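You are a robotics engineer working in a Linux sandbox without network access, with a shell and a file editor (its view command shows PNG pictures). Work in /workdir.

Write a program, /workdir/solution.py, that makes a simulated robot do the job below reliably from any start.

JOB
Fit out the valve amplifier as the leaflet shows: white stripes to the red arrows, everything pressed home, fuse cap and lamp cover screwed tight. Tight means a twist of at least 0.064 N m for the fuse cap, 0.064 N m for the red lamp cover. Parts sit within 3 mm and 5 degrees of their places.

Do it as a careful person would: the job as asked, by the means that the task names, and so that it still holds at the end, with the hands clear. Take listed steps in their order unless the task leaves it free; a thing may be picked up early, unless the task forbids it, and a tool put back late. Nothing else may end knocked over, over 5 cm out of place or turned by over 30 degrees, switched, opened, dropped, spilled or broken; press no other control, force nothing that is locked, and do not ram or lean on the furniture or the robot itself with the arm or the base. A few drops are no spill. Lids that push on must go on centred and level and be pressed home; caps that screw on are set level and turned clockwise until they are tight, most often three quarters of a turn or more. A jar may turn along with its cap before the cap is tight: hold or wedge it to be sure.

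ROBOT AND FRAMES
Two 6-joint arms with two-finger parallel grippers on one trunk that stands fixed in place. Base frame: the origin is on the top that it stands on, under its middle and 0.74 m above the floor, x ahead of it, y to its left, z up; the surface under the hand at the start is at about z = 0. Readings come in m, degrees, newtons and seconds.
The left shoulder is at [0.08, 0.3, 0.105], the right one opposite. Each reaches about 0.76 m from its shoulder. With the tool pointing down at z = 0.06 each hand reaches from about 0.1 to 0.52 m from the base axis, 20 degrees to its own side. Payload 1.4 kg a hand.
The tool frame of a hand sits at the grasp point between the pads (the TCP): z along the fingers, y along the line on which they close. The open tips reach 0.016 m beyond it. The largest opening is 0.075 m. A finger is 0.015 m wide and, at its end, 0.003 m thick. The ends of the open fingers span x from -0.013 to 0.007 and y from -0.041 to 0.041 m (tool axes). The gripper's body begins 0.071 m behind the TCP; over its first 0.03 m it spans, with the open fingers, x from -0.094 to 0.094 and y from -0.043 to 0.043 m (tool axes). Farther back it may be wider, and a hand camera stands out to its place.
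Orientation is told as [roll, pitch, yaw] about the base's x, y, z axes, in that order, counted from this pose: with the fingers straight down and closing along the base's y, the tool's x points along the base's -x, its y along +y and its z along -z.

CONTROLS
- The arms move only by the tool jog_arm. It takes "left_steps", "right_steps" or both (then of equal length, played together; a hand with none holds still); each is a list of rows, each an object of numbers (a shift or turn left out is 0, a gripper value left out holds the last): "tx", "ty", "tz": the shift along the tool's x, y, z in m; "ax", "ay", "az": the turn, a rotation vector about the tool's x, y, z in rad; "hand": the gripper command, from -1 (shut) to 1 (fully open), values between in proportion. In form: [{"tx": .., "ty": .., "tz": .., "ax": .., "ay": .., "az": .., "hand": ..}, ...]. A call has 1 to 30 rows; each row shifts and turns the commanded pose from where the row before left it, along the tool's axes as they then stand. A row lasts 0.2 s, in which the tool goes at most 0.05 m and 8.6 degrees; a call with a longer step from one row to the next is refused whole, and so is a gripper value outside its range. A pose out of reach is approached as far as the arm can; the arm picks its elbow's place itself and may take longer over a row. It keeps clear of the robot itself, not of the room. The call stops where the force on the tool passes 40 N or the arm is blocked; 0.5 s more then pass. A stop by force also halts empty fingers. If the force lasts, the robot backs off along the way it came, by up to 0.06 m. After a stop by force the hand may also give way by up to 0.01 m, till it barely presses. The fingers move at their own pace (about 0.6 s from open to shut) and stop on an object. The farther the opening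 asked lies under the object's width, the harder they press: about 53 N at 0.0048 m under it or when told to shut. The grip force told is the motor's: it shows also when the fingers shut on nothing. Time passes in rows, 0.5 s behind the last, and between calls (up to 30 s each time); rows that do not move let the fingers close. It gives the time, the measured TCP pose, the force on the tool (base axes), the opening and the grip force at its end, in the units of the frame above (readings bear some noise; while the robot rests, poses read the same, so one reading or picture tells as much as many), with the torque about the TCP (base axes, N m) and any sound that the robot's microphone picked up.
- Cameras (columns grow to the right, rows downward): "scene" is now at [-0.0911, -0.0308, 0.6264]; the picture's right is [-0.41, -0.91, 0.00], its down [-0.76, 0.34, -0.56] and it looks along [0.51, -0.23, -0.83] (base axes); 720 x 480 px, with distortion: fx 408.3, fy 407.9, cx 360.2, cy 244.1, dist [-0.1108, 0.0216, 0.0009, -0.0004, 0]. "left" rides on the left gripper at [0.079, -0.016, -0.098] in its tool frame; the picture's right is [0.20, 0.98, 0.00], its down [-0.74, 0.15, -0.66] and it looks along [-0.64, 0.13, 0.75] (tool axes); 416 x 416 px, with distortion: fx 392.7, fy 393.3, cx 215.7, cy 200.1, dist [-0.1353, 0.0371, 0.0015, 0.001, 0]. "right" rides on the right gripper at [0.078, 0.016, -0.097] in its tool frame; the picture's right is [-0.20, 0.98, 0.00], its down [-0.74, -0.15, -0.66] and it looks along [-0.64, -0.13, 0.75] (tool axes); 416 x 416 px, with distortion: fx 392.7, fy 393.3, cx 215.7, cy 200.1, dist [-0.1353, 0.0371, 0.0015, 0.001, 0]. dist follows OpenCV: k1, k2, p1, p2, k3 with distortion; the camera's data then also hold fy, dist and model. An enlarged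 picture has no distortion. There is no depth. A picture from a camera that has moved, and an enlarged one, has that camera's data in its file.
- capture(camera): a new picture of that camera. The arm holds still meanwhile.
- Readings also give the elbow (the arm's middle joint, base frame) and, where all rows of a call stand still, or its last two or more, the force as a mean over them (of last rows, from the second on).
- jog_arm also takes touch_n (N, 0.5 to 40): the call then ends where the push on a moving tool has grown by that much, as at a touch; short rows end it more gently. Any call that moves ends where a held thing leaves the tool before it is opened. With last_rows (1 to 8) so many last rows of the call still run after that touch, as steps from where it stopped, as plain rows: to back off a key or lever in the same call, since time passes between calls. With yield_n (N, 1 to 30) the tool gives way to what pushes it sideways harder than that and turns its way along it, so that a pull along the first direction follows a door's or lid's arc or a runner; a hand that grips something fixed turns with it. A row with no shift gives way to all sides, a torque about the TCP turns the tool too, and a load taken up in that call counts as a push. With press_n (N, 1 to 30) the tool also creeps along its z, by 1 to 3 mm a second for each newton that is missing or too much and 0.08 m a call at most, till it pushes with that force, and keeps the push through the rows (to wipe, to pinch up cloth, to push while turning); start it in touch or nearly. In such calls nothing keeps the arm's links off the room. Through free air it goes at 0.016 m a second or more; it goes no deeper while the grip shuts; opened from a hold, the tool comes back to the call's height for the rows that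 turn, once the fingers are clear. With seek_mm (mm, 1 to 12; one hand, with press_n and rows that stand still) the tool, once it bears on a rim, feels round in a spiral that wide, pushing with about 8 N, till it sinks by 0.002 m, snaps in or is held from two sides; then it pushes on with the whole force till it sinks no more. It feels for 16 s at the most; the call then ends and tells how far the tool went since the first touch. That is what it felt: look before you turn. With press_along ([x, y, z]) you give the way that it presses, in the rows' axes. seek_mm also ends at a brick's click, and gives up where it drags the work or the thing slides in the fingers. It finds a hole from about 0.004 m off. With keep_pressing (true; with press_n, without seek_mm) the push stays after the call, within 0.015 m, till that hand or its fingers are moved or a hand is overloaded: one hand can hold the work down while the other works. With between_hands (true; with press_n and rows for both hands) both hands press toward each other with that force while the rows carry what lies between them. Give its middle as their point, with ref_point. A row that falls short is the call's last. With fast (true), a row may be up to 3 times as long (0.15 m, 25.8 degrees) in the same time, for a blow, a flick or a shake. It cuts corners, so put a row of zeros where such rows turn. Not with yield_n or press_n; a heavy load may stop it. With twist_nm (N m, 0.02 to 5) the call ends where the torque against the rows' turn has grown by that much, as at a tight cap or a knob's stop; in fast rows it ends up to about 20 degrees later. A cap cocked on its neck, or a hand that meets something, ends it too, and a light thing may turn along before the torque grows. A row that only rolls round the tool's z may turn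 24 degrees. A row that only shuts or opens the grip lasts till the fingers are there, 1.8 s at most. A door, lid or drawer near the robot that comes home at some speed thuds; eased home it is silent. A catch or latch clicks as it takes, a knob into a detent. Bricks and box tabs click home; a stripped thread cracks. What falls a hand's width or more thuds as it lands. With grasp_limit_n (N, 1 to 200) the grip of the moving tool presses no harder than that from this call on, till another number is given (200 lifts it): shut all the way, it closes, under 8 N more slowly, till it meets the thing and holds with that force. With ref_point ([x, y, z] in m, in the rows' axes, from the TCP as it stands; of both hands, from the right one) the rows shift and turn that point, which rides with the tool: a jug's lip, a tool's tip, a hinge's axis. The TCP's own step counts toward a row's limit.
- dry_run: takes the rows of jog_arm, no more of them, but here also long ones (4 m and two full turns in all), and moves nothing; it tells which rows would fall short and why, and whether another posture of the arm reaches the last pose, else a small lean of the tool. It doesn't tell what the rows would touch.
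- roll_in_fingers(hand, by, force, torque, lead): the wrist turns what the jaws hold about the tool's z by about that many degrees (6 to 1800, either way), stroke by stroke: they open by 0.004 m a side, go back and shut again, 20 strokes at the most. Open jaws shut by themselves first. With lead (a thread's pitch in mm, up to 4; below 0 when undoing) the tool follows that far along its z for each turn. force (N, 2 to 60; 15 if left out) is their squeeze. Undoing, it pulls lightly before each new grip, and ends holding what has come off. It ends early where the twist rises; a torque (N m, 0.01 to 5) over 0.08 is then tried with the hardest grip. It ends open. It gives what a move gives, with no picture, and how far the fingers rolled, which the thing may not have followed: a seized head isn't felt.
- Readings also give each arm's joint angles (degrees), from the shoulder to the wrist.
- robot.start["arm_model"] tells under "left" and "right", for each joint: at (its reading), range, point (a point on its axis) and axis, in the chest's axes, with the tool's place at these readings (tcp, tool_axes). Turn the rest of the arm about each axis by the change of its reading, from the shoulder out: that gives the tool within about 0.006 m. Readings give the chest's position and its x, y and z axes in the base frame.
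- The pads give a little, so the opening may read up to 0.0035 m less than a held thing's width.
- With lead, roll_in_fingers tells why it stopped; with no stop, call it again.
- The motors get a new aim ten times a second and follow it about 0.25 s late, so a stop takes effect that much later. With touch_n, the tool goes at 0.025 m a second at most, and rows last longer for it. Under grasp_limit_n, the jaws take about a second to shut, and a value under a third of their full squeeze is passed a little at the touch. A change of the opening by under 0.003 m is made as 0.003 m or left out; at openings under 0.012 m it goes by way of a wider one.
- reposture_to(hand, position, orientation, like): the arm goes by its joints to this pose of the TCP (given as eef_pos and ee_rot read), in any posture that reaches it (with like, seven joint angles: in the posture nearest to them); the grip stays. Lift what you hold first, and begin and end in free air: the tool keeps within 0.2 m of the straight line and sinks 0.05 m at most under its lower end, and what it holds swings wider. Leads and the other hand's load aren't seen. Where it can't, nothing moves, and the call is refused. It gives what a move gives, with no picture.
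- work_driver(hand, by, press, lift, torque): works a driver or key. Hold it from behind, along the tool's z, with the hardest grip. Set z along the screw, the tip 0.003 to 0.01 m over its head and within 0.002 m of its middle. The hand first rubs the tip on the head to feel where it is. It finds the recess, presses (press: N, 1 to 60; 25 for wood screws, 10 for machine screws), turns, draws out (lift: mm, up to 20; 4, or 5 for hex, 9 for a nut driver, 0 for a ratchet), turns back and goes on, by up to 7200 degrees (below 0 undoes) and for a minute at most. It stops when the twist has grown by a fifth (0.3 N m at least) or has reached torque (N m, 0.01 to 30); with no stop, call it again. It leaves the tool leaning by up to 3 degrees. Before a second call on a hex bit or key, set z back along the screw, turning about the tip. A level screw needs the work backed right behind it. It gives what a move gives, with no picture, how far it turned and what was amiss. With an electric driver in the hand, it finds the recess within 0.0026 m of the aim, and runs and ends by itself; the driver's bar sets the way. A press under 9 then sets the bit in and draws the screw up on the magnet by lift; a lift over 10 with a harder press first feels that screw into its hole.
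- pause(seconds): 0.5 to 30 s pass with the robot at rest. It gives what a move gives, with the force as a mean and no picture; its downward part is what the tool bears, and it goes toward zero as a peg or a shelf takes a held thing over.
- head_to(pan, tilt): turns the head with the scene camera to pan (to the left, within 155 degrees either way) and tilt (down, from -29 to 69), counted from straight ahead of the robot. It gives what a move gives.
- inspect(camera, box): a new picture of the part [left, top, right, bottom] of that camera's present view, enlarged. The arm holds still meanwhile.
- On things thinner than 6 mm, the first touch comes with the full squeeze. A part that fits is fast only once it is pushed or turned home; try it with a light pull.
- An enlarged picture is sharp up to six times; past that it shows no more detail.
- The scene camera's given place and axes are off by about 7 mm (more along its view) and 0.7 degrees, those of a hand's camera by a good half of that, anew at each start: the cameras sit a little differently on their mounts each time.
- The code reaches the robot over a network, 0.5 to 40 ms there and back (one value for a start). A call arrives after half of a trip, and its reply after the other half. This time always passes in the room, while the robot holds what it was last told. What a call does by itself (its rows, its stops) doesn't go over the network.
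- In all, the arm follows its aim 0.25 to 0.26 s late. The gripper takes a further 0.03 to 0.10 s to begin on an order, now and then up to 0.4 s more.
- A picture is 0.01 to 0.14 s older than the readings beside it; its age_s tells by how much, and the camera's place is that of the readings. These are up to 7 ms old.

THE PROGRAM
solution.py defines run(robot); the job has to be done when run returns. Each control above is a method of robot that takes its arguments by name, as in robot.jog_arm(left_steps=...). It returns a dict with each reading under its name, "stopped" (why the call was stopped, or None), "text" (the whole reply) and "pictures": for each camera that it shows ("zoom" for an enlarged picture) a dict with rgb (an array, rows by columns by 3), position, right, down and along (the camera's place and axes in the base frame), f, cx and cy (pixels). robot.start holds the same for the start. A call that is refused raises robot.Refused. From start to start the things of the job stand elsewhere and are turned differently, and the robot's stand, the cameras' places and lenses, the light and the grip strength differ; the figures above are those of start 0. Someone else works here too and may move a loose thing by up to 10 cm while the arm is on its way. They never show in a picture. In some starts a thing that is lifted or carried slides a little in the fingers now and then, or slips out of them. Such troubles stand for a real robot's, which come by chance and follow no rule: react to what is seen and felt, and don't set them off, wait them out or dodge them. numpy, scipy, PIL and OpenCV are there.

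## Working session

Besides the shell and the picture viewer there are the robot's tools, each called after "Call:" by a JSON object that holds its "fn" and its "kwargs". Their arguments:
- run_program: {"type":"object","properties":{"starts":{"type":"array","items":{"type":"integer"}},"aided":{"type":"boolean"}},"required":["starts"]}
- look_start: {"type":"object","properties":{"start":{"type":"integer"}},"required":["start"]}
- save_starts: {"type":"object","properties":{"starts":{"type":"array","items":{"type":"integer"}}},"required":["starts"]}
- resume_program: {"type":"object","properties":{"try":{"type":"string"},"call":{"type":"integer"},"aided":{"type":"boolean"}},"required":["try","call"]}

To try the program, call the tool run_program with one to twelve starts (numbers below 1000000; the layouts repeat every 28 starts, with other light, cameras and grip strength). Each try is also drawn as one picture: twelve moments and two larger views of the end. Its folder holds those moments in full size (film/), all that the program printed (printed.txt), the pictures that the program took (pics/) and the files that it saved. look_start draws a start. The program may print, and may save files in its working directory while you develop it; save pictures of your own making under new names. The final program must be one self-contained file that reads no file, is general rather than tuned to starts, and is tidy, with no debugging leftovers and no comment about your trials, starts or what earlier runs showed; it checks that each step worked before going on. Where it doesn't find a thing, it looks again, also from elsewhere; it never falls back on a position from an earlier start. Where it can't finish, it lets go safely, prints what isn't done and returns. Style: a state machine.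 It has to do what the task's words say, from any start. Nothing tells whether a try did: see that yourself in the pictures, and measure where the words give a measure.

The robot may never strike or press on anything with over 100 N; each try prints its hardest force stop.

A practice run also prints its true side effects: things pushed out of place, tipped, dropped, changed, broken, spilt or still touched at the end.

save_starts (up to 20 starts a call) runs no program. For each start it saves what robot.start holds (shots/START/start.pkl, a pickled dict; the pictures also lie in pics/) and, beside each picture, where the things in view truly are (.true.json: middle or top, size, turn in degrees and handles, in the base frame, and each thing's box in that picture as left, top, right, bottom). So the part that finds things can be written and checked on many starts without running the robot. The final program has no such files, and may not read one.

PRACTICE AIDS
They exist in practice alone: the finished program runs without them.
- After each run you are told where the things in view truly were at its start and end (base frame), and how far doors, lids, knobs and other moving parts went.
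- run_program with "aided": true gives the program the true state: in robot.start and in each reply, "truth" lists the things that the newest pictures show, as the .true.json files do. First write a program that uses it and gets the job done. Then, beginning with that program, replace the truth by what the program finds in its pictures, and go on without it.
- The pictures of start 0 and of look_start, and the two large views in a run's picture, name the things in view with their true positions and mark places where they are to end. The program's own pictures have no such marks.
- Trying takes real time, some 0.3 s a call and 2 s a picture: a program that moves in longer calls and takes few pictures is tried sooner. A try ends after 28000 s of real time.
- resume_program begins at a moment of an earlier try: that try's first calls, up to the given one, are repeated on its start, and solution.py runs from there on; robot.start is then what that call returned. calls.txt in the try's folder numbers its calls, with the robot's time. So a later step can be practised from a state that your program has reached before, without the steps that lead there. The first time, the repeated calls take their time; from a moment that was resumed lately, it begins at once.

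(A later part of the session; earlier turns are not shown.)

```bash
cd /workdir; cat src/50_parts.py
```

```text
# ----------------------------------------------------------------------------
# The parts and the bench
# ----------------------------------------------------------------------------

@dataclass(eq=False)
class Kind:
    """A sort of part, round about its z, with the foot at z = 0. The tables are in mm.

    body:     (height, radius) along its outside
    look:     (height, radius, colour) along the surface that shows, each colour for the stretch up to there
    mark:     colour and height of the patch by which it is spotted
    holds:    the heights at which it can be pinched
    stripe:   the heights between which its white stripe lies
    """

    name: str
    count: int
    body: list
    look: list
    mark: tuple
    holds: tuple
    stripe: tuple = None

    def __post_init__(self):
        self.heights, self.radii = np.array(self.body).T * MM
        self.length, self.radius = self.heights[-1], self.radii.max()
        self.least = 0.42 if self.stripe else 0.5 if self.length > 0.05 else 0.55

    def radius_at(self, height):
        return np.interp(height, self.heights, self.radii)


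def valve(name, count, colour, base_top, glass, plates, holds):
    """A valve: pins, a striped base, and clear glass with grey plates and a silvered dome inside."""
    low, high, radius = plates
    top = glass[-1][0]
    look = [(2, 0, None), (2, 9.8, None), (14, 9.8, "grey" if colour == "black" else None), (14, 14, colour), (base_top, 14, colour),
            (base_top, 5, None), (low, 5, None), (low, radius, "grey"), (high, radius, "grey"), (high, 5, "grey"), (top - 9, 5, None),
            (top - 9, 10, None), (top - 4, 8, "grey"), (top - 2, 0, "grey"), (base_top, 14, None)]
    look += [(height, width - 0.4, "glass") for height, width in glass]
    return Kind(name, count, [(0, 10), (13.9, 10), (14, 14.2), (base_top, 14.2)] + glass, look, (colour, 24), holds,
                (17, base_top - 2))


TALL = valve("tall valve", 2, "black", 33, [(37, 16), (90, 16), (97, 12), (100, 5)], (43, 81, 10.5), (52, 66, 80))
RECTIFIER = valve("rectifier valve", 1, "red", 36, [(78, 19), (96, 13), (106, 12.5), (112, 5)], (47, 92, 9.5), (26, 76, 103))
SHORT = valve("short valve", 3, "brown", 33, [(35, 13.6), (67, 13.6), (73, 10), (76, 4)], (43, 58, 9.5), (25, 46, 58))
CAPACITOR = Kind("blue capacitor", 2, [(0, 10), (13.9, 10), (14, 14.2), (27.9, 14.2), (28, 17), (80, 17), (82, 15)],
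                 [(2, 0, None), (2, 9.8, None), (14, 9.8, None), (14, 14.2, "black"), (28, 14.2, "black"), (28, 16, "blue"),
                  (29, 17, "blue"), (80, 17, "blue"), (82, 15, "blue"), (82, 13.5, "blue"), (82, 0, "metal")], ("blue", 55),
                 (42, 56, 70), (16, 26))
SHIELD = Kind("valve shield", 3, [(0, 17.5), (68, 17.2), (70, 15.5)],
              [(68, 0, None), (68, 16.3, "grey"), (0, 16.5, "inside"), (0, 17.5, "steel"), (68, 17.2, "steel"), (70, 15.5, "steel"),
               (70, 7.5, "steel"), (70, 0, "inside")], ("pale", 35), (22, 40, 56))
KNOB = Kind("cream knob", 4, [(0, 11.5), (2.9, 11.5), (3, 9.6), (17, 8.3)],
            [(9, 0, None), (9, 3, None), (0, 3, None), (0, 11.5, "cream"), (3, 11.5, "cream"), (3, 9.6, "cream"),
             (16, 8.4, "cream"), (17, 7.6, "cream"), (17, 0, "cream")], ("cream", 10), (9, 12))
COVER = Kind("red lamp cover", 1, [(0, 10), (10, 10), (14, 8.3), (19, 7.8), (23, 5.3), (25, 1)],
             [(20, 0, None), (20, 7, "dark"), (0, 7, "dark"), (0, 9.8, "red"), (10, 9.6, "red"), (14, 8.2, "red"),
              (19, 7.7, "red"), (22, 6.2, "red"), (24, 3.8, "red"), (25, 0, "red")], ("red", 12), (7, 16))
CAP = Kind("fuse cap", 1, [(0, 10), (18, 10)],
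           [(15, 0, None), (15, 7, "black"), (0, 7, "black"), (0, 9.7, "black"), (16, 9.5, "black"), (18, 8, "black"), (18, 0, "black")],
           ("black", 9), (9, 13))
BULB = Kind("pilot bulb", 1, [(0, 4.3), (12, 4.3), (22, 4.6), (26, 2)],
            [(0, 0, None), (0, 4.3, "brass"), (12, 4.3, "brass"), (14, 4.6, "cream"), (22, 4.6, "cream"), (24.8, 3.2, "cream"),
             (26, 0, "cream")], ("cream", 20), (19,))
FUSE = Kind("white fuse", 1, [(0, 3), (32, 3)],
            [(0, 0, None), (0, 3.1, "grey"), (6, 3.1, "grey"), (6, 2.9, None), (26, 2.9, "pale"), (26, 3.1, None), (32, 3.1, "grey"),
             (32, 0, "grey")], ("pale", 22), (27,))
KINDS = [CAPACITOR, SHORT, RECTIFIER, COVER, KNOB, SHIELD, BULB, TALL, CAP, FUSE]
STANDERS = (KNOB, CAP, BULB, FUSE)

FUSE_IN_STAND = Kind("fuse in its stand", 1, [(0, 9), (12, 9), (12.1, 3), (32, 3)],
                     [(0, 9, None), (12, 9, "dark"), (12, 4, "dark"), (12, 2.9, None), (26, 2.9, "pale"), (26, 3.1, None),
                      (32, 3.1, "grey"), (32, 0, "grey")], None, ())
FUSE_POST = Kind("fuse holder", 1, [(0, 9.5), (24, 6.6)],
                 [(0, 9.5, None), (17.5, 9.5, "black"), (17.5, 6.6, "black"), (23, 6.6, None), (24, 6.2, "steel"), (24, 3.5, "steel"),
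                  (24, 0, "black")], None, ())
LAMP_POST = Kind("lamp holder", 1, [(0, 9.5), (12, 6.5)],
                 [(0, 9.5, None), (6, 9.5, "steel"), (6, 6.5, "steel"), (12, 6.5, "steel"), (12, 0, "steel")], None, ())
SOCKET = Kind("valve socket", 8, [(0, 15.8), (3.5, 15.8)], [], None, ())
SHAFT = Kind("knob shaft", 4, [(0, 5.5), (13, 3)], [], None, ())

STRIPE_ANGLES = np.arange(180) * 2 * DEG


def resting_frame(foot, axis):
    """A frame for a part that has just been found: the raised stripe of a lying valve is mostly to one side."""
    return along_axis(axis, foot, (-1, 0, 0) if abs(axis[2]) > 0.8 else np.cross(UP, axis))


@dataclass(eq=False)
class Part:
    """A part; the x of its frame points to where its stripe is or most likely is.

    It is fitted if it is to stay in the seat that it is in.
    """

    kind: Kind
    frame: np.ndarray
    quality: float = 0.0
    seat: "Seat" = None
    fitted: bool = False
    oriented: bool = False
    examined: bool = False
    handled: bool = False
    safe: bool = False
    setbacks: int = 0
    shunned: list = field(default_factory=list)
    stripe_seen: bool = False
    no_stripe: np.ndarray = field(default_factory=lambda: np.zeros(len(STRIPE_ANGLES), bool))

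    def point(self, height):
        return self.frame[:3, 3] + np.multiply.outer(height, self.frame[:3, 2])

    @property
    def middle(self):
        return self.point(self.kind.length / 2)

    @property
    def stands(self):
        return abs(self.frame[2, 2]) > 0.8

    def move_to(self, foot, axis):
        """Takes a new pose and keeps the spin, unless the part is turned end for end."""
        if axis @ self.frame[:3, 2] > 0:
            self.frame = along_axis(axis, foot, self.frame[:3, 0])
        else:
            self.frame, self.stripe_seen, self.no_stripe = resting_frame(foot, axis), False, np.zeros_like(self.no_stripe)

    @property
    def sure(self):
        return self.handled or self.quality > self.kind.least

    @property
    def in_rack(self):
        return bool(self.kind.stripe) and self.stands and abs(self.frame[2, 3] - RACK_FOOT) < 0.006

    @property
    def in_stand(self):
        return self.kind is FUSE and self.stands and abs(self.frame[2, 3] - TRAY_TOP) < 0.003

    @property
    def depth(self):
        """How far it has to be drawn straight up to come free."""
        return self.seat.rim - self.seat.level + 0.011 if self.seat else 0.025 * (self.in_rack or self.in_stand)

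    def dislike(self, side, joints):
        """A cost for postures near those in which something has gone wrong with this part."""
        return sum(2.5 * np.exp(-(sweep(joints, bad) / 3) ** 2) for arm, bad in self.shunned if arm == side)

    def corners(self):
        return np.concatenate([solid.corners() for solid in self.solids()])

    def solids(self):
        kind = self.kind
        if kind.stripe:
            return [cylinder(self.frame, 0.0142, 0.002, 0.04), cylinder(self.frame, kind.radius, 0.028, kind.length)]
        return [cylinder(self.frame, kind.radius, 0, kind.length)]

    def spheres(self):
        """Spheres (x, y, z, radius) that fill the part, in its own frame."""
        kind, spheres = self.kind, []
        ball = min(kind.radius / 2, 0.006)
        for height in np.linspace(ball, kind.length - ball, 2 + int(kind.length / 0.022)):
            out = max(kind.radius_at(height) - ball, 0)
            spheres += [(out * x, out * y, height, ball) for x, y, _ in circle(6)]
        return np.array(spheres)


DECK_MIDDLE, DECK_HALF = (0.004, -0.002), (0.095, 0.19)
FUSE_HOLDER, LAMP_HOLDER = (-0.0637, -0.086), (-0.0637, -0.148)
RACK_HALF, RACK_TOP, RACK_FOOT = (0.124, 0.062), 0.022, 0.008
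RACK_HOLES = [(x, y) for x in (-0.093, -0.031, 0.031, 0.093) for y in (-0.031, 0.031)]
TRAY_HALF, TRAY_TOP = (0.124, 0.07), 0.008
FUSE_STANDS, STAND_TOP = [(-0.092, 0.04), (-0.092, -0.006)], 0.02
LEAFLET_LEAN, LEAFLET_HEIGHT, LEAFLET_HALF = 30 * DEG, 0.305, 0.21
MAT = (-0.405, -0.5), (0.375, 0.55)


def on_mat(chassis, points, border=0.0):
    flat = apply(inverse(chassis), points)[..., :2]
    return np.all((flat > np.add(MAT[0], border)) & (flat < np.subtract(MAT[1], border)), -1)


def beside(frame, half, points):
    """How far points lie beside a board."""
    return np.linalg.norm(np.maximum(abs(apply(inverse(frame), points)[..., :2]) - half, 0), axis=-1)


class Bench:
    """The chassis, what stands round it, and the parts that are known."""

    def __init__(self, chassis):
        self.chassis, self.parts = chassis, []
        self.rack, self.tray = chassis @ flat_pose(0.02, 0.288, 0), chassis @ flat_pose(0.02, -0.3, 0)
        self.leaflet = chassis @ flat_pose(0.18, -0.002, 0)

    def move_chassis(self, chassis):
        """Takes a better pose of the chassis, and with it of what is so far only known by it."""
        change, self.chassis = chassis @ inverse(self.chassis), chassis
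        self.rack, self.tray, self.leaflet = change @ self.rack, change @ self.tray, change @ self.leaflet

    def fixtures(self):
        """What both hides things and stands in the way."""
        chassis = self.chassis
        sheet = self.leaflet @ pose(axis_turn(1, LEAFLET_LEAN))
        return trunk_solids() + [
            box(chassis @ flat_pose(*DECK_MIDDLE, 0), (-DECK_HALF[0], -DECK_HALF[1], -0.1), (*DECK_HALF, DECK_Z)),
            box(chassis, (0.042, -0.181, 0), (0.087, -0.093, 0.124)), box(chassis, (0.042, 0.131, 0), (0.091, 0.184, 0.105)),
            cylinder(chassis, 0.0095, 0, 0.075, FUSE_HOLDER), cylinder(chassis, 0.0066, 0, 0.081, FUSE_HOLDER),
            cylinder(chassis, 0.0095, 0, 0.0625, LAMP_HOLDER), cylinder(chassis, 0.0066, 0, 0.069, LAMP_HOLDER),
            box(self.rack, (-RACK_HALF[0], -RACK_HALF[1], -0.1), (*RACK_HALF, RACK_TOP)),
            box(self.tray, (-TRAY_HALF[0], -TRAY_HALF[1], -0.1), (*TRAY_HALF, TRAY_TOP)),
            box(sheet, (0, -LEAFLET_HALF, 0), (0.004, LEAFLET_HALF, LEAFLET_HEIGHT)),
            cylinder(chassis, 0.095, -0.1, 0.03, (0.095, 0.505))]

    def obstacles(self, without=()):
        chassis = self.chassis
        room = [box(chassis, (-1, MAT[0][1] - 0.2, 0), (1, MAT[0][1] - 0.005, 1.5)), box(chassis, (MAT[1][0], -1, 0), (0.6, 1.5, 1.5)),
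                box(self.leaflet, (0.06, -LEAFLET_HALF, 0), (0.2, LEAFLET_HALF, 0.1)),
                box(chassis, (0.1, 0.68, 0), (0.4, 1.2, 0.28)), cylinder(chassis, 0.06, 0, 0.075, (0.095, 0.505))]
        room += [cylinder(chassis, 0.003, 0, 0.069, shaft) for shaft in SHAFTS]
        room += [cylinder(self.tray, 0.009, 0, STAND_TOP, stand) for stand in FUSE_STANDS]
        return self.fixtures() + room + [solid for part in self.parts if part not in without for solid in part.solids()]

    def missing(self, kind):
        return kind.count - sum(part.kind is kind and part.sure for part in self.parts)

    def loose(self, kind=None):
        return [part for part in self.parts if not part.fitted and kind in (None, part.kind)]

    def part_in(self, seat):
        return next((part for part in self.parts if part.seat is seat), None)

    def move_rack(self, rack):
        for part in self.parts:
            if part.in_rack:
                part.frame = rack @ inverse(self.rack) @ part.frame
        self.rack = rack

    def ground(self, sight, pixels):
        """Where the rays of these pixels meet the rack, the tray or the mat."""
        places = sight.picture.on_level(pixels, 0.001)
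        for frame, half, top in ((self.tray, TRAY_HALF, TRAY_TOP), (self.rack, RACK_HALF, RACK_TOP)):
            above = sight.picture.on_level(pixels, top + 0.001)
            inside = [np.all(abs(apply(inverse(frame), points)[:, :2]) < np.add(half, 0.002), 1) for points in (above, places)]
            places = np.where(np.any(inside, 0)[:, None], above, places)
        return places

    def ground_cells(self):
        """Points just above all the open ground."""
        cells = apply(self.chassis, level_grid(*np.transpose(MAT), 0.008, 0.015).reshape(-1, 3))
        cells[:, 2] += np.minimum(self.level_at(cells), RACK_TOP)
        return cells[(gaps(self.fixtures(), cells[:, None], 0.005, floor=False) > 0) & (self.chance_of_parts(cells) > 0)]

    def chance_of_parts(self, points):
        """How likely a part is to be at these places: within an arm's reach, and hardly behind the leaflet."""
        reach = np.min([np.linalg.norm(points - arm_root(side), axis=1) for side in SIDES], 0)
        x, y, _ = apply(inverse(self.leaflet), points).T
        chance = (reach < 0.72) * on_mat(self.chassis, points, 0.015) * np.interp(points[:, 0], (0.03, 0.12), (0.0, 1.0))
        return chance * np.where((x > 0) & (abs(y) < LEAFLET_HALF), 0.1, 1.0)

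    def level_at(self, points):
        """The height of the mat, the tray, the rack or the deck at these places."""
        boards = ((self.tray, TRAY_HALF, TRAY_TOP), (self.rack, RACK_HALF, RACK_TOP), (self.chassis @ flat_pose(*DECK_MIDDLE, 0), DECK_HALF, DECK_Z))
        return np.max([top * (beside(frame, half, points) == 0) for frame, half, top in boards], 0)

    def hole_near(self, point):
        """The bottom of the rack's nearest hole."""
        holes = apply(self.rack, np.insert(RACK_HOLES, 2, RACK_FOOT, axis=1))
        return holes[np.argmin(np.linalg.norm(holes - point, axis=1))]

    def stood(self, kind, place, upright=True):
        """The foot and axis of a part that stands at that place."""
        ground = self.level_at(place)
        ground = RACK_FOOT if kind.stripe and upright and ground == RACK_TOP else ground
        return np.array([*place[:2], ground if upright else ground + kind.length]), UP if upright else -UP

    def rested(self, part, way=1):
        """The foot and axis with which a part rests that is about as it is thought to be, or else the other way round."""
        axis = way * part.frame[:3, 2]
        if part.seat:
            return part.frame[:3, 3], UP
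        return self.stood(part.kind, part.middle, axis[2] > 0) if part.stands else self.laid(part.kind, part.middle, heading(axis))

    def laid(self, kind, middles, headings):
        """Feet and axes of a part that has come to lie at these places, maybe with one end up on the tray."""
        level = np.stack([np.cos(headings), np.sin(headings), 0 * headings], -1)
        along = np.union1d(kind.heights, np.linspace(0, kind.length, 9)) - kind.length / 2
        radii = kind.radius_at(along + kind.length / 2)
        off = beside(self.tray, TRAY_HALF, middles[..., None, :] + along[:, None] * level[..., None, :])
        on_tray = np.where(off < radii, TRAY_TOP + np.sqrt(np.maximum(radii ** 2 - off ** 2, 0)), 0)
        ground = self.level_at(middles)[..., None]
        least = np.maximum(radii + ground * (ground > TRAY_TOP), on_tray)
        rises = np.arange(-12, 13) * DEG * (1 if kind.length > 0.03 else 0.42)
        middle_z = (least[..., None, :] - rises[:, None] * along).max(-1)
        rise = rises[np.argmin(middle_z + 1e-4 * abs(rises), -1)]
        axes = unit(level + rise[..., None] * UP)
        return middles * (1, 1, 0) + middle_z.min(-1)[..., None] * UP - axes * kind.length / 2, axes


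@dataclass(eq=False)
class Seat:
    """A place on the chassis, in the leaflet's step.

    A part's foot has to pass the ledges, of which the first is the rim, finds its way in from as far off as the play,
    and is let go at the level, from where it may still drop. The camera sees both best when the foot is
    as high as the view over the rim. Where there is a slide, the part is slid in aslant from so far off;
    it is below zero if the part has the hole.
    """

    step: int
    kind: Kind
    place: tuple
    ledges: tuple
    level: float
    play: float
    snaps: bool = False
    holder: Kind = None
    view: float = 0.012
    drop: float = 0.0
    slide: float = 0.0
    slant: float = 12 * DEG
    done: bool = False
    redone: bool = False
    setbacks: int = 0

    @property
    def rim(self):
        return self.ledges[0]

    @property
    def lift(self):
        return self.rim - self.level + self.view

    def frame(self, chassis):
        return chassis @ flat_pose(*self.place, np.pi, self.level)


def leaflet_seats():
    sockets = [(2, TALL, BACK_SOCKETS[0]), (2, TALL, BACK_SOCKETS[1]), (2, RECTIFIER, BACK_SOCKETS[2])]
    sockets += [(3, CAPACITOR, place) for place in FRONT_SOCKETS[3:]] + [(4, SHORT, place) for place in FRONT_SOCKETS[:3]]
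    seats = [Seat(step, kind, place, (SOCKET_Z,), 0.045, 0.0013, True, SOCKET) for step, kind, place in sockets]
    seats += [Seat(5, SHIELD, place, (0.045 + SHORT.length, 0.078, SOCKET_Z), 0.055, 0.0013, True) for place in FRONT_SOCKETS[:3]]
    seats += [Seat(6, FUSE, FUSE_HOLDER, (0.081,), 0.063, 0.0005, holder=FUSE_POST, view=0.018, drop=0.006, slide=0.0022),
              Seat(6, BULB, LAMP_HOLDER, (0.069,), 0.06, 0.0007, holder=LAMP_POST, view=0.022, drop=0.003, slide=0.0022),
              Seat(7, CAP, FUSE_HOLDER, (0.09, 0.082), 0.078, 0.0007, holder=FUSE_POST, view=0.018),
              Seat(7, COVER, LAMP_HOLDER, (0.083, 0.07), 0.066, 0.0007, holder=LAMP_POST, view=0.018)]
    return seats + [Seat(8, KNOB, place, (0.0685,), 0.059, 0.001, True, SHAFT, slide=-0.0022) for place in SHAFTS]
```

```bash
cd /workdir; cat src/60_vision.py
```

```text
# ----------------------------------------------------------------------------
# Finding the parts in pictures
# ----------------------------------------------------------------------------

PALETTE = {
    "mat": [(40, 56, 79), (30, 43, 62), (58, 82, 116)],
    "dim": [(23, 31, 42), (14, 20, 28)],
    "wood": [(132, 112, 84), (85, 71, 52), (170, 146, 110)],
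    "blue": [(37, 62, 115), (19, 35, 72), (55, 92, 170), (85, 118, 190)],
    "black": [(22, 22, 24), (10, 10, 11), (33, 34, 36), (30, 27, 23)],
    "brown": [(84, 54, 42), (52, 33, 25), (115, 76, 58)],
    "red": [(110, 36, 35), (62, 14, 14), (150, 55, 53), (92, 22, 22)],
    "cloth": [(114, 56, 54), (70, 33, 32)],
    "cream": [(125, 122, 112), (88, 86, 78), (185, 181, 168)],
    "metal": [(98, 100, 105), (150, 153, 160), (215, 218, 228)],
    "smoke": [(51, 56, 62), (62, 62, 64)],
    "brass": [(44, 43, 21), (95, 65, 20)],
}
BLENDS = {"grey": ("black", "smoke", "metal"), "inside": ("black", "smoke"), "dark": ("red", "black", "brown"),
          "pale": ("cream", "metal"), "steel": ("cream", "metal", "smoke"), "glass": ("dim", "wood"),
          "ground": ("mat", "dim", "wood")}
COLOURS = list(PALETTE) + list(BLENDS)
VIEW_STEP, FACE_SAMPLES, EDGE_SAMPLES = 10 * DEG, 110, 130
LEAST_MATCH, DOUBTFUL = 0.2, 0.7
END_ON = np.cos(27 * DEG)


def colour_place(rgb):
    """Coordinates in which shading moves a colour little."""
    log = np.log(np.asarray(rgb, np.float32) + 8)
    return np.stack([log[..., 0] - log[..., 1], log[..., 2] - log[..., 1], 0.25 * log.mean(-1)], -1) / 0.06


@functools.cache
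def colour_table():
    """For each colour of 64 steps a channel, how much it is of each named colour (0 to 255)."""
    places = colour_place(np.indices((64, 64, 64)).reshape(3, -1).T * 4 + 2)
    misses = np.array([np.min([np.sum((places - shade) ** 2, 1) for shade in colour_place(shades)], 0) for shades in PALETTE.values()])
    shares = np.exp((misses.min(0) - misses) / (2 + misses.min(0)))
    shares = dict(zip(PALETTE, shares / shares.sum(0)))
    return np.array([255 * sum(shares[name] for name in BLENDS.get(colour, [colour])) for colour in COLOURS]).astype(np.uint8)


def white_balance(picture, chassis, screens):
    """Gains that give the mat its own colour, or None where too little of it shows."""
    pixels = np.stack(np.meshgrid(*[np.linspace(4, size - 5, 30) for size in picture.size]), -1).reshape(-1, 2)
    places = picture.on_level(pixels, 0.001)
    bare = (picture.rays(pixels)[:, 2] < 0) & on_mat(chassis, places) & ~screens.hide(picture.frame[:3, 3], places)
    colours = sample(cv2.blur(picture.rgb, (7, 7)), pixels[bare]).astype(float)
    blueness = colour_place(colours) @ (-1, 1, 0)
    colours = colours[(blueness > 5) & (blueness < 14)]
    return np.divide(PALETTE["mat"][0], np.median(colours, axis=0)) if len(colours) > 60 else None


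class Sight:
    """A picture sorted by colour, with the known things that stand in its way."""

    def __init__(self, picture, gains, screens):
        self.picture, self.screens = picture, screens
        self.rgb = cv2.GaussianBlur(picture.rgb * np.float32(gains), (0, 0), 0.7)
        steps = np.minimum(self.rgb, 255).astype(np.int32) >> 2
        self.shares = colour_table()[:, steps @ (4096, 64, 1)].reshape(-1, picture.size[0])
        self.tones = np.sqrt(self.rgb)

    @property
    def eye(self):
        return self.picture.frame[:3, 3]

    def layer(self, colour):
        height = self.picture.size[1]
        return self.shares[COLOURS.index(colour) * height:][:height]

    def share(self, pixels, colours):
        """How much the pixels are of these colours, which are given by their numbers."""
        inside = np.clip(pixels, 0, self.picture.size - 1)
        inside[..., 1] += colours * self.picture.size[1]
        return sample(self.shares, inside) / np.float32(255)

    def sees(self, points):
        return self.picture.holds(self.picture.project(points), 2) & ~self.screens.hide(self.eye, points)

    def edge_scores(self, points, outward, colours, width):
        """How clearly a colour ends at these points."""
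        step = outward * max(width, 1.3 * self.picture.scale_at(points.reshape(-1, 3)[0]))
        inner, outer = self.picture.project(points - step), self.picture.project(points + step)
        contrast = np.linalg.norm(sample(self.tones, inner) - sample(self.tones, outer), axis=-1)
        inner_share = self.share(inner, colours)
        return 0.5 * (inner_share - self.share(outer, colours)) + 0.5 * np.tanh(contrast / 2.5) * (0.4 + 0.6 * inner_share)


@functools.cache
def part_view(kind, step):
    """Samples of a part as seen from its +x side, at so many steps from its axis.

    Each row holds a point, the outward way there and the colour's number; first come samples of faces, then of edges.
    """
    cell = kind.length / 200
    rings = []
    for (z0, r0, _), (z1, r1, colour) in zip(kind.look, kind.look[1:]):
        if colour is None and z1 < z0:
            continue
        count = 2 + int(np.hypot(z1 - z0, r1 - r0) * MM / cell * 1.5)
        rings += [(z * MM, r * MM, COLOURS.index(colour) if colour else -1) for z, r in np.linspace((z0, r0), (z1, r1), count)]
    z, radius, colours = np.array(rings).T[..., None]
    around = np.linspace(0, 2 * np.pi, int(10 * kind.radius / cell))
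    table = np.stack(np.broadcast_arrays(radius * np.cos(around), radius * np.sin(around), z, colours), -1).reshape(-1, 4)
    axes = axis_turn(1, step * VIEW_STEP)
    seen = table[:, :3] @ axes
    order = np.argsort(seen[:, 2] - (table[:, 3] == COLOURS.index("glass")), kind="stable")
    cells = np.round((seen[order, :2] - seen[:, :2].min(0)) / cell).astype(int) + 6
    index = np.full(cells.max(0) + 7, -1)
    index[cells[:, 0], cells[:, 1]] = order
    labels = np.where(index < 0, -2, table[index, 3])
    faces, edges = [], []
    for colour in np.unique(labels[labels >= 0]):
        patch = cv2.medianBlur((labels == colour).astype(np.uint8), 3)
        rim = (patch > cv2.erode(patch, np.ones((3, 3)))) & (labels == colour)
        rim &= cv2.dilate((labels == -1).astype(np.uint8), np.ones((5, 5))) == 0
        slope = unit(-np.stack(np.gradient(cv2.GaussianBlur(patch.astype(np.float32), (0, 0), 2)), -1)) @ axes.T[:2]
        faces.append(np.insert(table[index[labels == colour]], [3, 3, 3], 0, axis=1))
        edges.append(np.column_stack([table[index[rim], :3] + 0.4 * cell * slope[rim], slope[rim], table[index[rim], 3]]))
    chance, faces, edges = np.random.default_rng(step), np.concatenate(faces), np.concatenate(edges)
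    return np.concatenate([chance.choice(rows, count, replace=len(rows) < count)
                           for rows, count in ((faces, FACE_SAMPLES), (edges if len(edges) else faces, EDGE_SAMPLES))])


def agreement(sight, kind, feet, axes, width, alike=True):
    """How well poses of a part agree with a picture, and how much of each shows; poses that are alike share one view."""
    toward = unit(sight.eye - feet - axes * kind.length / 2)
    side = unit(np.cross(axes, toward))
    steps = np.round(np.arccos(np.clip(np.sum(toward * axes, -1), -1, 1)) / VIEW_STEP).astype(int)
    view = np.array([part_view(kind, step) for step in (steps[:1] if alike else steps)])
    turns = np.stack([np.cross(side, axes), side, axes], -2)
    points, colours = feet[:, None] + view[..., :3] @ turns, view[..., 6]
    faces, edges = np.s_[:, :FACE_SAMPLES], np.s_[:, FACE_SAMPLES:]
    shows = sight.sees(points[:len(view)])
    face_scores = (1.5 * sight.share(sight.picture.project(points[faces]), colours[faces]) - 0.5) * shows[faces]
    edge_scores = sight.edge_scores(points[edges], view[edges][..., 3:6] @ turns, colours[edges], width) * shows[edges]
    return 0.4 * face_scores.mean(1) + 0.6 * edge_scores.mean(1), 0.4 * shows[faces].mean(1) + 0.6 * shows[edges].mean(1)


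def climb(score, spread, rounds=7, count=70):
    """The offsets that score best, by drawing ever closer round the best so far; the score is also told how close."""
    chance, best, scatter = np.random.default_rng(0), np.zeros(len(spread)), np.diag(spread)
    for turn in range(rounds):
        draws = chance.normal(size=(count // 2, len(best))) @ scatter
        draws = best + np.concatenate([0 * draws[:1], draws, -draws])
        leaders = draws[np.argsort(-score(draws, 0.6 ** turn))[:count // 8]]
        best = leaders.mean(0)
        scatter = np.linalg.cholesky(0.6 * np.atleast_2d(np.cov(leaders.T)) + np.diag(np.square(spread)) * (0.45 * 0.6 ** turn) ** 2).T
    return best


def fit_part(sights, kind, poses, spread, reach, rounds=7):
    """The best foot and axis among those that a function makes of offsets."""
    def score(offsets, closeness):
        feet, axes = poses(offsets)
        stray = 0.002 * np.sum((offsets / spread) ** 2, 1)
        return sum(agreement(sight, kind, feet, axes, reach * closeness)[0] for sight in sights) - stray

    feet, axes = poses(climb(score, spread, rounds)[None])
    return feet[0], axes[0]


def fit_resting(sights, bench, kind, foot, axis, reach):
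    """Fits a part that stands or lies about there."""
    middle = foot + axis * kind.length / 2
    if abs(axis[2]) > 0.8:
        def poses(offsets):
            return foot + np.pad(offsets, ((0, 0), (0, 1))), np.tile(axis, (len(offsets), 1))
        return fit_part(sights, kind, poses, [reach, reach], reach / 2)

    def poses(offsets):
        return bench.laid(kind, middle + offsets * (1, 1, 0), heading(axis) + offsets[:, 2])
    return fit_part(sights, kind, poses, [reach, reach, 2.5 * reach / kind.length], reach / 2)


def bare_share(sight, bench, part):
    """The share of a part's outline beyond which the mat or a board shows, of that where one of them should."""
    pixels = sight.picture.project(part.corners())
    if pixels.min() < -2000:
        return 0.0
    outline = pixels[ConvexHull(pixels).vertices]
    lengths = np.cumsum(np.linalg.norm(outline - np.roll(outline, 1, 0), axis=1))
    outline = np.column_stack([np.interp(np.arange(40) / 40 * lengths[-1], lengths, row, period=lengths[-1]) for row in outline.T])
    outline += unit(outline - pixels.mean(0)) * 0.004 / sight.picture.scale_at(part.middle)
    shows = sight.sees(bench.ground(sight, outline))
    return (np.sum(sight.share(outline, COLOURS.index("ground"))[shows]) + 2) / (np.sum(shows) + 6)


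def quality_of(sight, bench, part):
    """How surely a picture shows this part: it has to match, to be mostly in view and to stand out from the ground."""
    score, shown = agreement(sight, part.kind, part.frame[None, :3, 3], part.frame[None, :3, 2], 0.0008)
    return float(score[0] / max(shown[0], 0.8) * np.clip((bare_share(sight, bench, part) - 0.2) / 0.55, 0, 1))


def spots(sight, bench, kind):
    """Pixels round which a picture has the kind's mark colour in front of open ground, outside of the known parts."""
    picture, layer = sight.picture, sight.layer(kind.mark[0]).astype(np.float32)
    for outline in (picture.project(part.corners()) for part in bench.parts if part.sure):
        if outline.min() > -2000:
            cv2.fillConvexPoly(layer, cv2.convexHull(np.round(outline).astype(np.int32)), 0)
    level = picture.on_level(picture.size / 2, kind.radius)[0]
    size = max(3, int(0.8 * min(kind.radius, 0.011) / min(picture.scale_at(level), 0.002)) | 1)
    patches = cv2.GaussianBlur(layer, (0, 0), size / 2.5) + cv2.GaussianBlur(layer, (0, 0), size) / 2
    rows, columns = np.nonzero((patches == cv2.dilate(patches, np.ones((2 * size + 1, 2 * size + 1)))) & (patches > 140))
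    pixels = np.column_stack([columns, rows]).astype(float)
    pixels = pixels[picture.holds(pixels, 1.5 * size)]
    if not len(pixels):
        return pixels
    places = bench.ground(sight, pixels)
    ring = circle(16) @ picture.frame[:3, :3].T
    around = picture.project(places[:, None] + ring * (kind.radius + min(kind.length / 2, 0.018)))
    bare = sight.share(around, COLOURS.index("ground")).mean(1)
    return pixels[(picture.rays(pixels)[:, 2] < 0) & on_mat(bench.chassis, places) & sight.sees(places) & (bare > 0.15)]


def likelihood(kind, feet, axes):
    """A penalty for ways of resting that a part would hardly come to."""
    upright, lying = axes[..., 2] > 0.8, abs(axes[..., 2]) <= 0.8
    if kind.stripe:
        usual = lying | upright & (feet[..., 2] > 0.004)
    else:
        usual = upright if kind in STANDERS else lying
    return np.where(usual, 0.0, -0.12)


def explain(sight, bench, kind, pixel, solids):
    """The part that best explains a spot of its mark colour, or None."""
    mark = kind.mark[1] * MM
    level = circle(24)
    tops = np.array([0.0, TRAY_TOP, RACK_TOP])
    places = np.concatenate([sight.picture.on_level(pixel, kind.radius + top) for top in tops])
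    misfits = abs(bench.level_at(places) - tops)
    places = places[misfits == misfits.min()]
    slides = (-0.026, -0.013, 0, 0.013, 0.026) if kind in (SHIELD, CAPACITOR) else (0,)
    middles = np.concatenate([place + level * (kind.length / 2 - mark + slide) for place in places for slide in slides])
    feet, axes = bench.laid(kind, middles, np.resize(heading(level), len(middles)))
    for upright in (True, False) if kind in (SHIELD, KNOB, CAPACITOR, CAP) else (True,):
        for height in (mark - kind.length / 4, mark, mark + kind.length / 4):
            ground = bench.stood(kind, sight.picture.on_level(pixel, height)[0])[0][2]
            foot, axis = bench.stood(kind, sight.picture.on_level(pixel, ground + height)[0], upright)
            feet, axes = np.vstack([feet, foot]), np.vstack([axes, axis])
    scores, shown = agreement(sight, kind, feet, axes, 0.25 * kind.radius, alike=False)
    cores = feet[:, None] + axes[:, None] * np.array([0.35, 0.5, 0.8])[:, None] * kind.length
    scores += likelihood(kind, feet, axes)
    scores[(gaps(solids, cores, 0.4 * kind.radius, floor=False) < 0) | (shown < 0.4)] = -1
    fits = []
    while len(fits) < 3 and scores.max() > max([0.2] + [0.6 * part.quality for part in fits]):
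        best = np.argmax(scores)
        foot, axis = fit_resting([sight], bench, kind, feet[best], axes[best], 0.3 * kind.radius + 0.001)
        fits.append(Part(kind, resting_frame(foot, axis)))
        fits[-1].quality = quality_of(sight, bench, fits[-1]) + likelihood(kind, foot, axis)
        scores[axes @ axes[best] > 0.8] = -1
    return max(fits, key=lambda part: part.quality, default=None)


def overlap(first, second):
    cores = first.point(np.array([0.2, 0.5, 0.8]) * first.kind.length)
    return gaps(second.solids(), cores, 0.5 * first.kind.radius, floor=False) < 0


def find_parts(sights, bench, kinds):
    """Parts of these kinds that show and do not overlap, best first."""
    solids, found = bench.fixtures() + [solid for part in bench.parts if part.sure for solid in part.solids()], []
    for kind in kinds:
        seeds = [(sight, pixel) for sight in sights for pixel in spots(sight, bench, kind)]
        for sight, pixel in sorted(seeds, key=lambda seed: np.max(abs(seed[1] / seed[0].picture.size - 0.5))):
            sure = [solid for part in found if part.quality > part.kind.least + 0.05 for solid in part.solids()]
            ray = np.linspace(*bench.ground(sight, pixel[None]), *sight.picture.on_level(pixel, 0.1), 30)
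            if gaps(sure, ray, 0.002, floor=False) > 0:
                part = explain(sight, bench, kind, pixel, solids)
                if part and part.quality > LEAST_MATCH:
                    part.quality = min(refit(sight, bench, part, 0.1 * kind.radius + 0.0012), 2.2 * part.quality)
                    if part.quality > DOUBTFUL * kind.least:
                        found.append(part)
    kept = []
    for part in sorted(found, key=lambda part: -part.quality / part.kind.least * part.kind.length ** 0.3):
        if not any(overlap(part, other) or overlap(other, part) for other in kept):
            kept.append(part)
    return kept


def study(sight, part):
    """Learns what a picture tells of a valve's stripe or of a shield's closed end."""
    if part.kind.stripe:
        find_stripe(sight, part)
    if part.kind is SHIELD and not part.oriented:
        find_closed_end(sight, part)


def find_stripe(sight, part):
    """Turns a valve's frame to its stripe, or to where that can still be; returns whether it shows."""
    ring, step = circle(len(STRIPE_ANGLES)) @ part.frame[:3, :3].T, STRIPE_ANGLES[1]
    points = part.point(np.linspace(*part.kind.stripe, 9) * MM)[:, None] + 0.0143 * ring
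    shows = sight.sees(points)
    if part.kind is CAPACITOR:
        shows &= ~Screens([part.solids()[1].corners()]).hide(sight.eye, points)
    facing = np.where(shows.sum(0) >= 4, ring @ unit(sight.eye - points.mean((0, 1))), 0.0)
    white = sample(sight.rgb, sight.picture.project(points)).min(-1)
    ridges = np.ma.median(np.ma.array(white - np.maximum(np.roll(white, 4, 1), np.roll(white, -4, 1)), mask=~shows), 0).filled(0)
    ridges = np.where(facing > 0.25, ridges, 0.0)
    best = np.argmax(ridges)
    found = ridges[best] > 30
    if found:
        offsets = np.arange(-4, 5)
        weights = np.maximum(ridges.take(best + offsets, mode="wrap") - ridges[best] / 3, 0)
        turn, part.stripe_seen = best + offsets @ weights / weights.sum(), True
        part.no_stripe[:] = False
    else:
        bare = facing > 0.45
        part.no_stripe = bare if np.all(part.no_stripe | bare) else part.no_stripe | bare
        turn = 0
        if part.no_stripe[0]:
            apart = abs(wrap(STRIPE_ANGLES[:, None] - STRIPE_ANGLES[part.no_stripe])).min(1)
            turn, part.stripe_seen = np.argmax(apart), False
            part.no_stripe = np.roll(part.no_stripe, -turn)
    part.frame = part.frame @ spun(turn * step)
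    return found


def find_closed_end(sight, part):
    """Puts a shield the right way round if its nearer end shows: the closed one has a small hole."""
    facing = unit(sight.eye - part.middle) @ part.frame[:3, 2]
    face = part.frame @ pose(place=(0, 0, SHIELD.length * (facing > 0)))
    if abs(facing) < 0.35 or not sight.sees(apply(face, 0.011 * circle(8) + 0.001 * np.sign(facing) * UP)).all():
        return
    centres = level_grid((-0.008, 0.008), (-0.008, 0.008), 0.0, 0.0007).reshape(-1, 1, 3)
    rings = [sample(sight.tones, sight.picture.project(apply(face, centres + radius * circle(20)))) for radius in (0.0038, 0.0061, 0.0087, 0.011)]
    inner, rim, outer = np.linalg.norm(np.diff(rings, axis=0), axis=-1)
    hole = np.percentile(rim - np.maximum(inner, outer), 35, axis=1).max()
    if not 0.2 < hole < 0.5:
        if (hole > 0.3) != (facing > 0):
            part.move_to(part.point(SHIELD.length), -part.frame[:3, 2])
        part.oriented = True


def rack_holes(sight, rack, reach=0.024):
    """The holes of the rack that show within a reach of where they are expected, and their pixels."""
    picture, step = sight.picture, 0.0008
    grid = level_grid((-0.14, 0.14), (-0.08, 0.08), RACK_TOP, step)
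    red = sample(sight.rgb[..., 0], picture.project(apply(rack, grid))) + 1
    wood = cv2.morphologyEx(red, cv2.MORPH_CLOSE, cv2.getStructuringElement(cv2.MORPH_ELLIPSE, (37, 37)))
    drawing = pattern(0.0145, step, 1, [(0, 0, 0.0105, 0)])
    match = cv2.matchTemplate(np.pad(np.clip(red / wood, 0.65, 0.9), len(drawing) // 2, mode="edge"), drawing, cv2.TM_CCOEFF_NORMED)
    holes, pixels = [], []
    for hole in np.insert(RACK_HOLES, 2, RACK_TOP, axis=1):
        score, cell = peak_of(np.where(np.linalg.norm(grid - hole, axis=-1) < reach + 0.003, match, -1)) or (0, np.zeros(2))
        centre = grid[0, 0] + np.append(cell, 0) * step
        rim = picture.project(apply(rack, centre + 0.011 * circle(12)))
        if score > 0.9 and np.linalg.norm(centre - hole) < reach and picture.holds(rim, 0).all():
            holes.append(hole)
            pixels.append(picture.project(apply(rack, centre)))
    return np.reshape(holes, (-1, 3)), np.reshape(pixels, (-1, 2))


def find_fuse(sights, bench):
    """The fuse where it stands in one of the tray's stands, or None."""
    found = []
    for foot, sight in itertools.product(apply(bench.tray, np.insert(FUSE_STANDS, 2, TRAY_TOP, axis=1)), sights):
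        if sight.sees(foot + 0.025 * UP):
            fuse = Part(FUSE, pose(place=foot))
            fuse.quality = refit(sight, bench, fuse)
            found.append(fuse)
    return max((fuse for fuse in found if fuse.quality > DOUBTFUL * FUSE.least), key=lambda fuse: fuse.quality, default=None)


def fit_outline(sights, frame, corners_for, colour):
    """Shifts and turns a flat-standing thing until its outline, which depends on the eye, meets the pictures."""
    shares = np.linspace(0.06, 0.94, 24)[:, None, None]

    def score(offsets, closeness):
        frames = frame @ pose(axis_turn(2, offsets[:, 2]), offsets * (1, 1, 0))
        total = 0
        for sight in sights:
            starts, ends, outward = corners_for(apply(inverse(frame), sight.eye))
            points = apply(frames, (starts + shares * (ends - starts)).reshape(-1, 3))
            shows = sight.sees(points[0])
            if shows.any():
                ways = np.tile(outward, (len(shares), 1))[shows] @ frame[:3, :3].T
                total = total + sight.edge_scores(points[:, shows], ways, COLOURS.index(colour), 0.02 * closeness).sum(1)
        return total - 0.01 * np.sum(offsets ** 2, 1)

    return frame @ flat_pose(*climb(score, [0.018, 0.018, 3 * DEG], 9))


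def board_outline(half, top):
    def corners_for(eye):
        outward = np.array([(1, 0, 0), (0, 1, 0), (-1, 0, 0), (0, -1, 0)])
        middles, sideways = outward * (*half, 0), np.cross(UP, outward) * (*half, 0)
        middles[:, 2] = np.where(np.sum((eye - middles) * outward, 1) > 0, 0, top)
        return middles - sideways, middles + sideways, outward
    return corners_for


def leaflet_outline(eye):
    rise = axis_turn(1, LEAFLET_LEAN)[:, 2]
    left, right = np.array([0, LEAFLET_HALF, 0]), np.array([0, -LEAFLET_HALF, 0])
    top = rise * LEAFLET_HEIGHT
    return (np.array([left, right, left, left + top]), np.array([left + top, right + top, right, right + top]),
            np.array([(0, 1, 0), (0, -1, 0), -rise, rise]))
```

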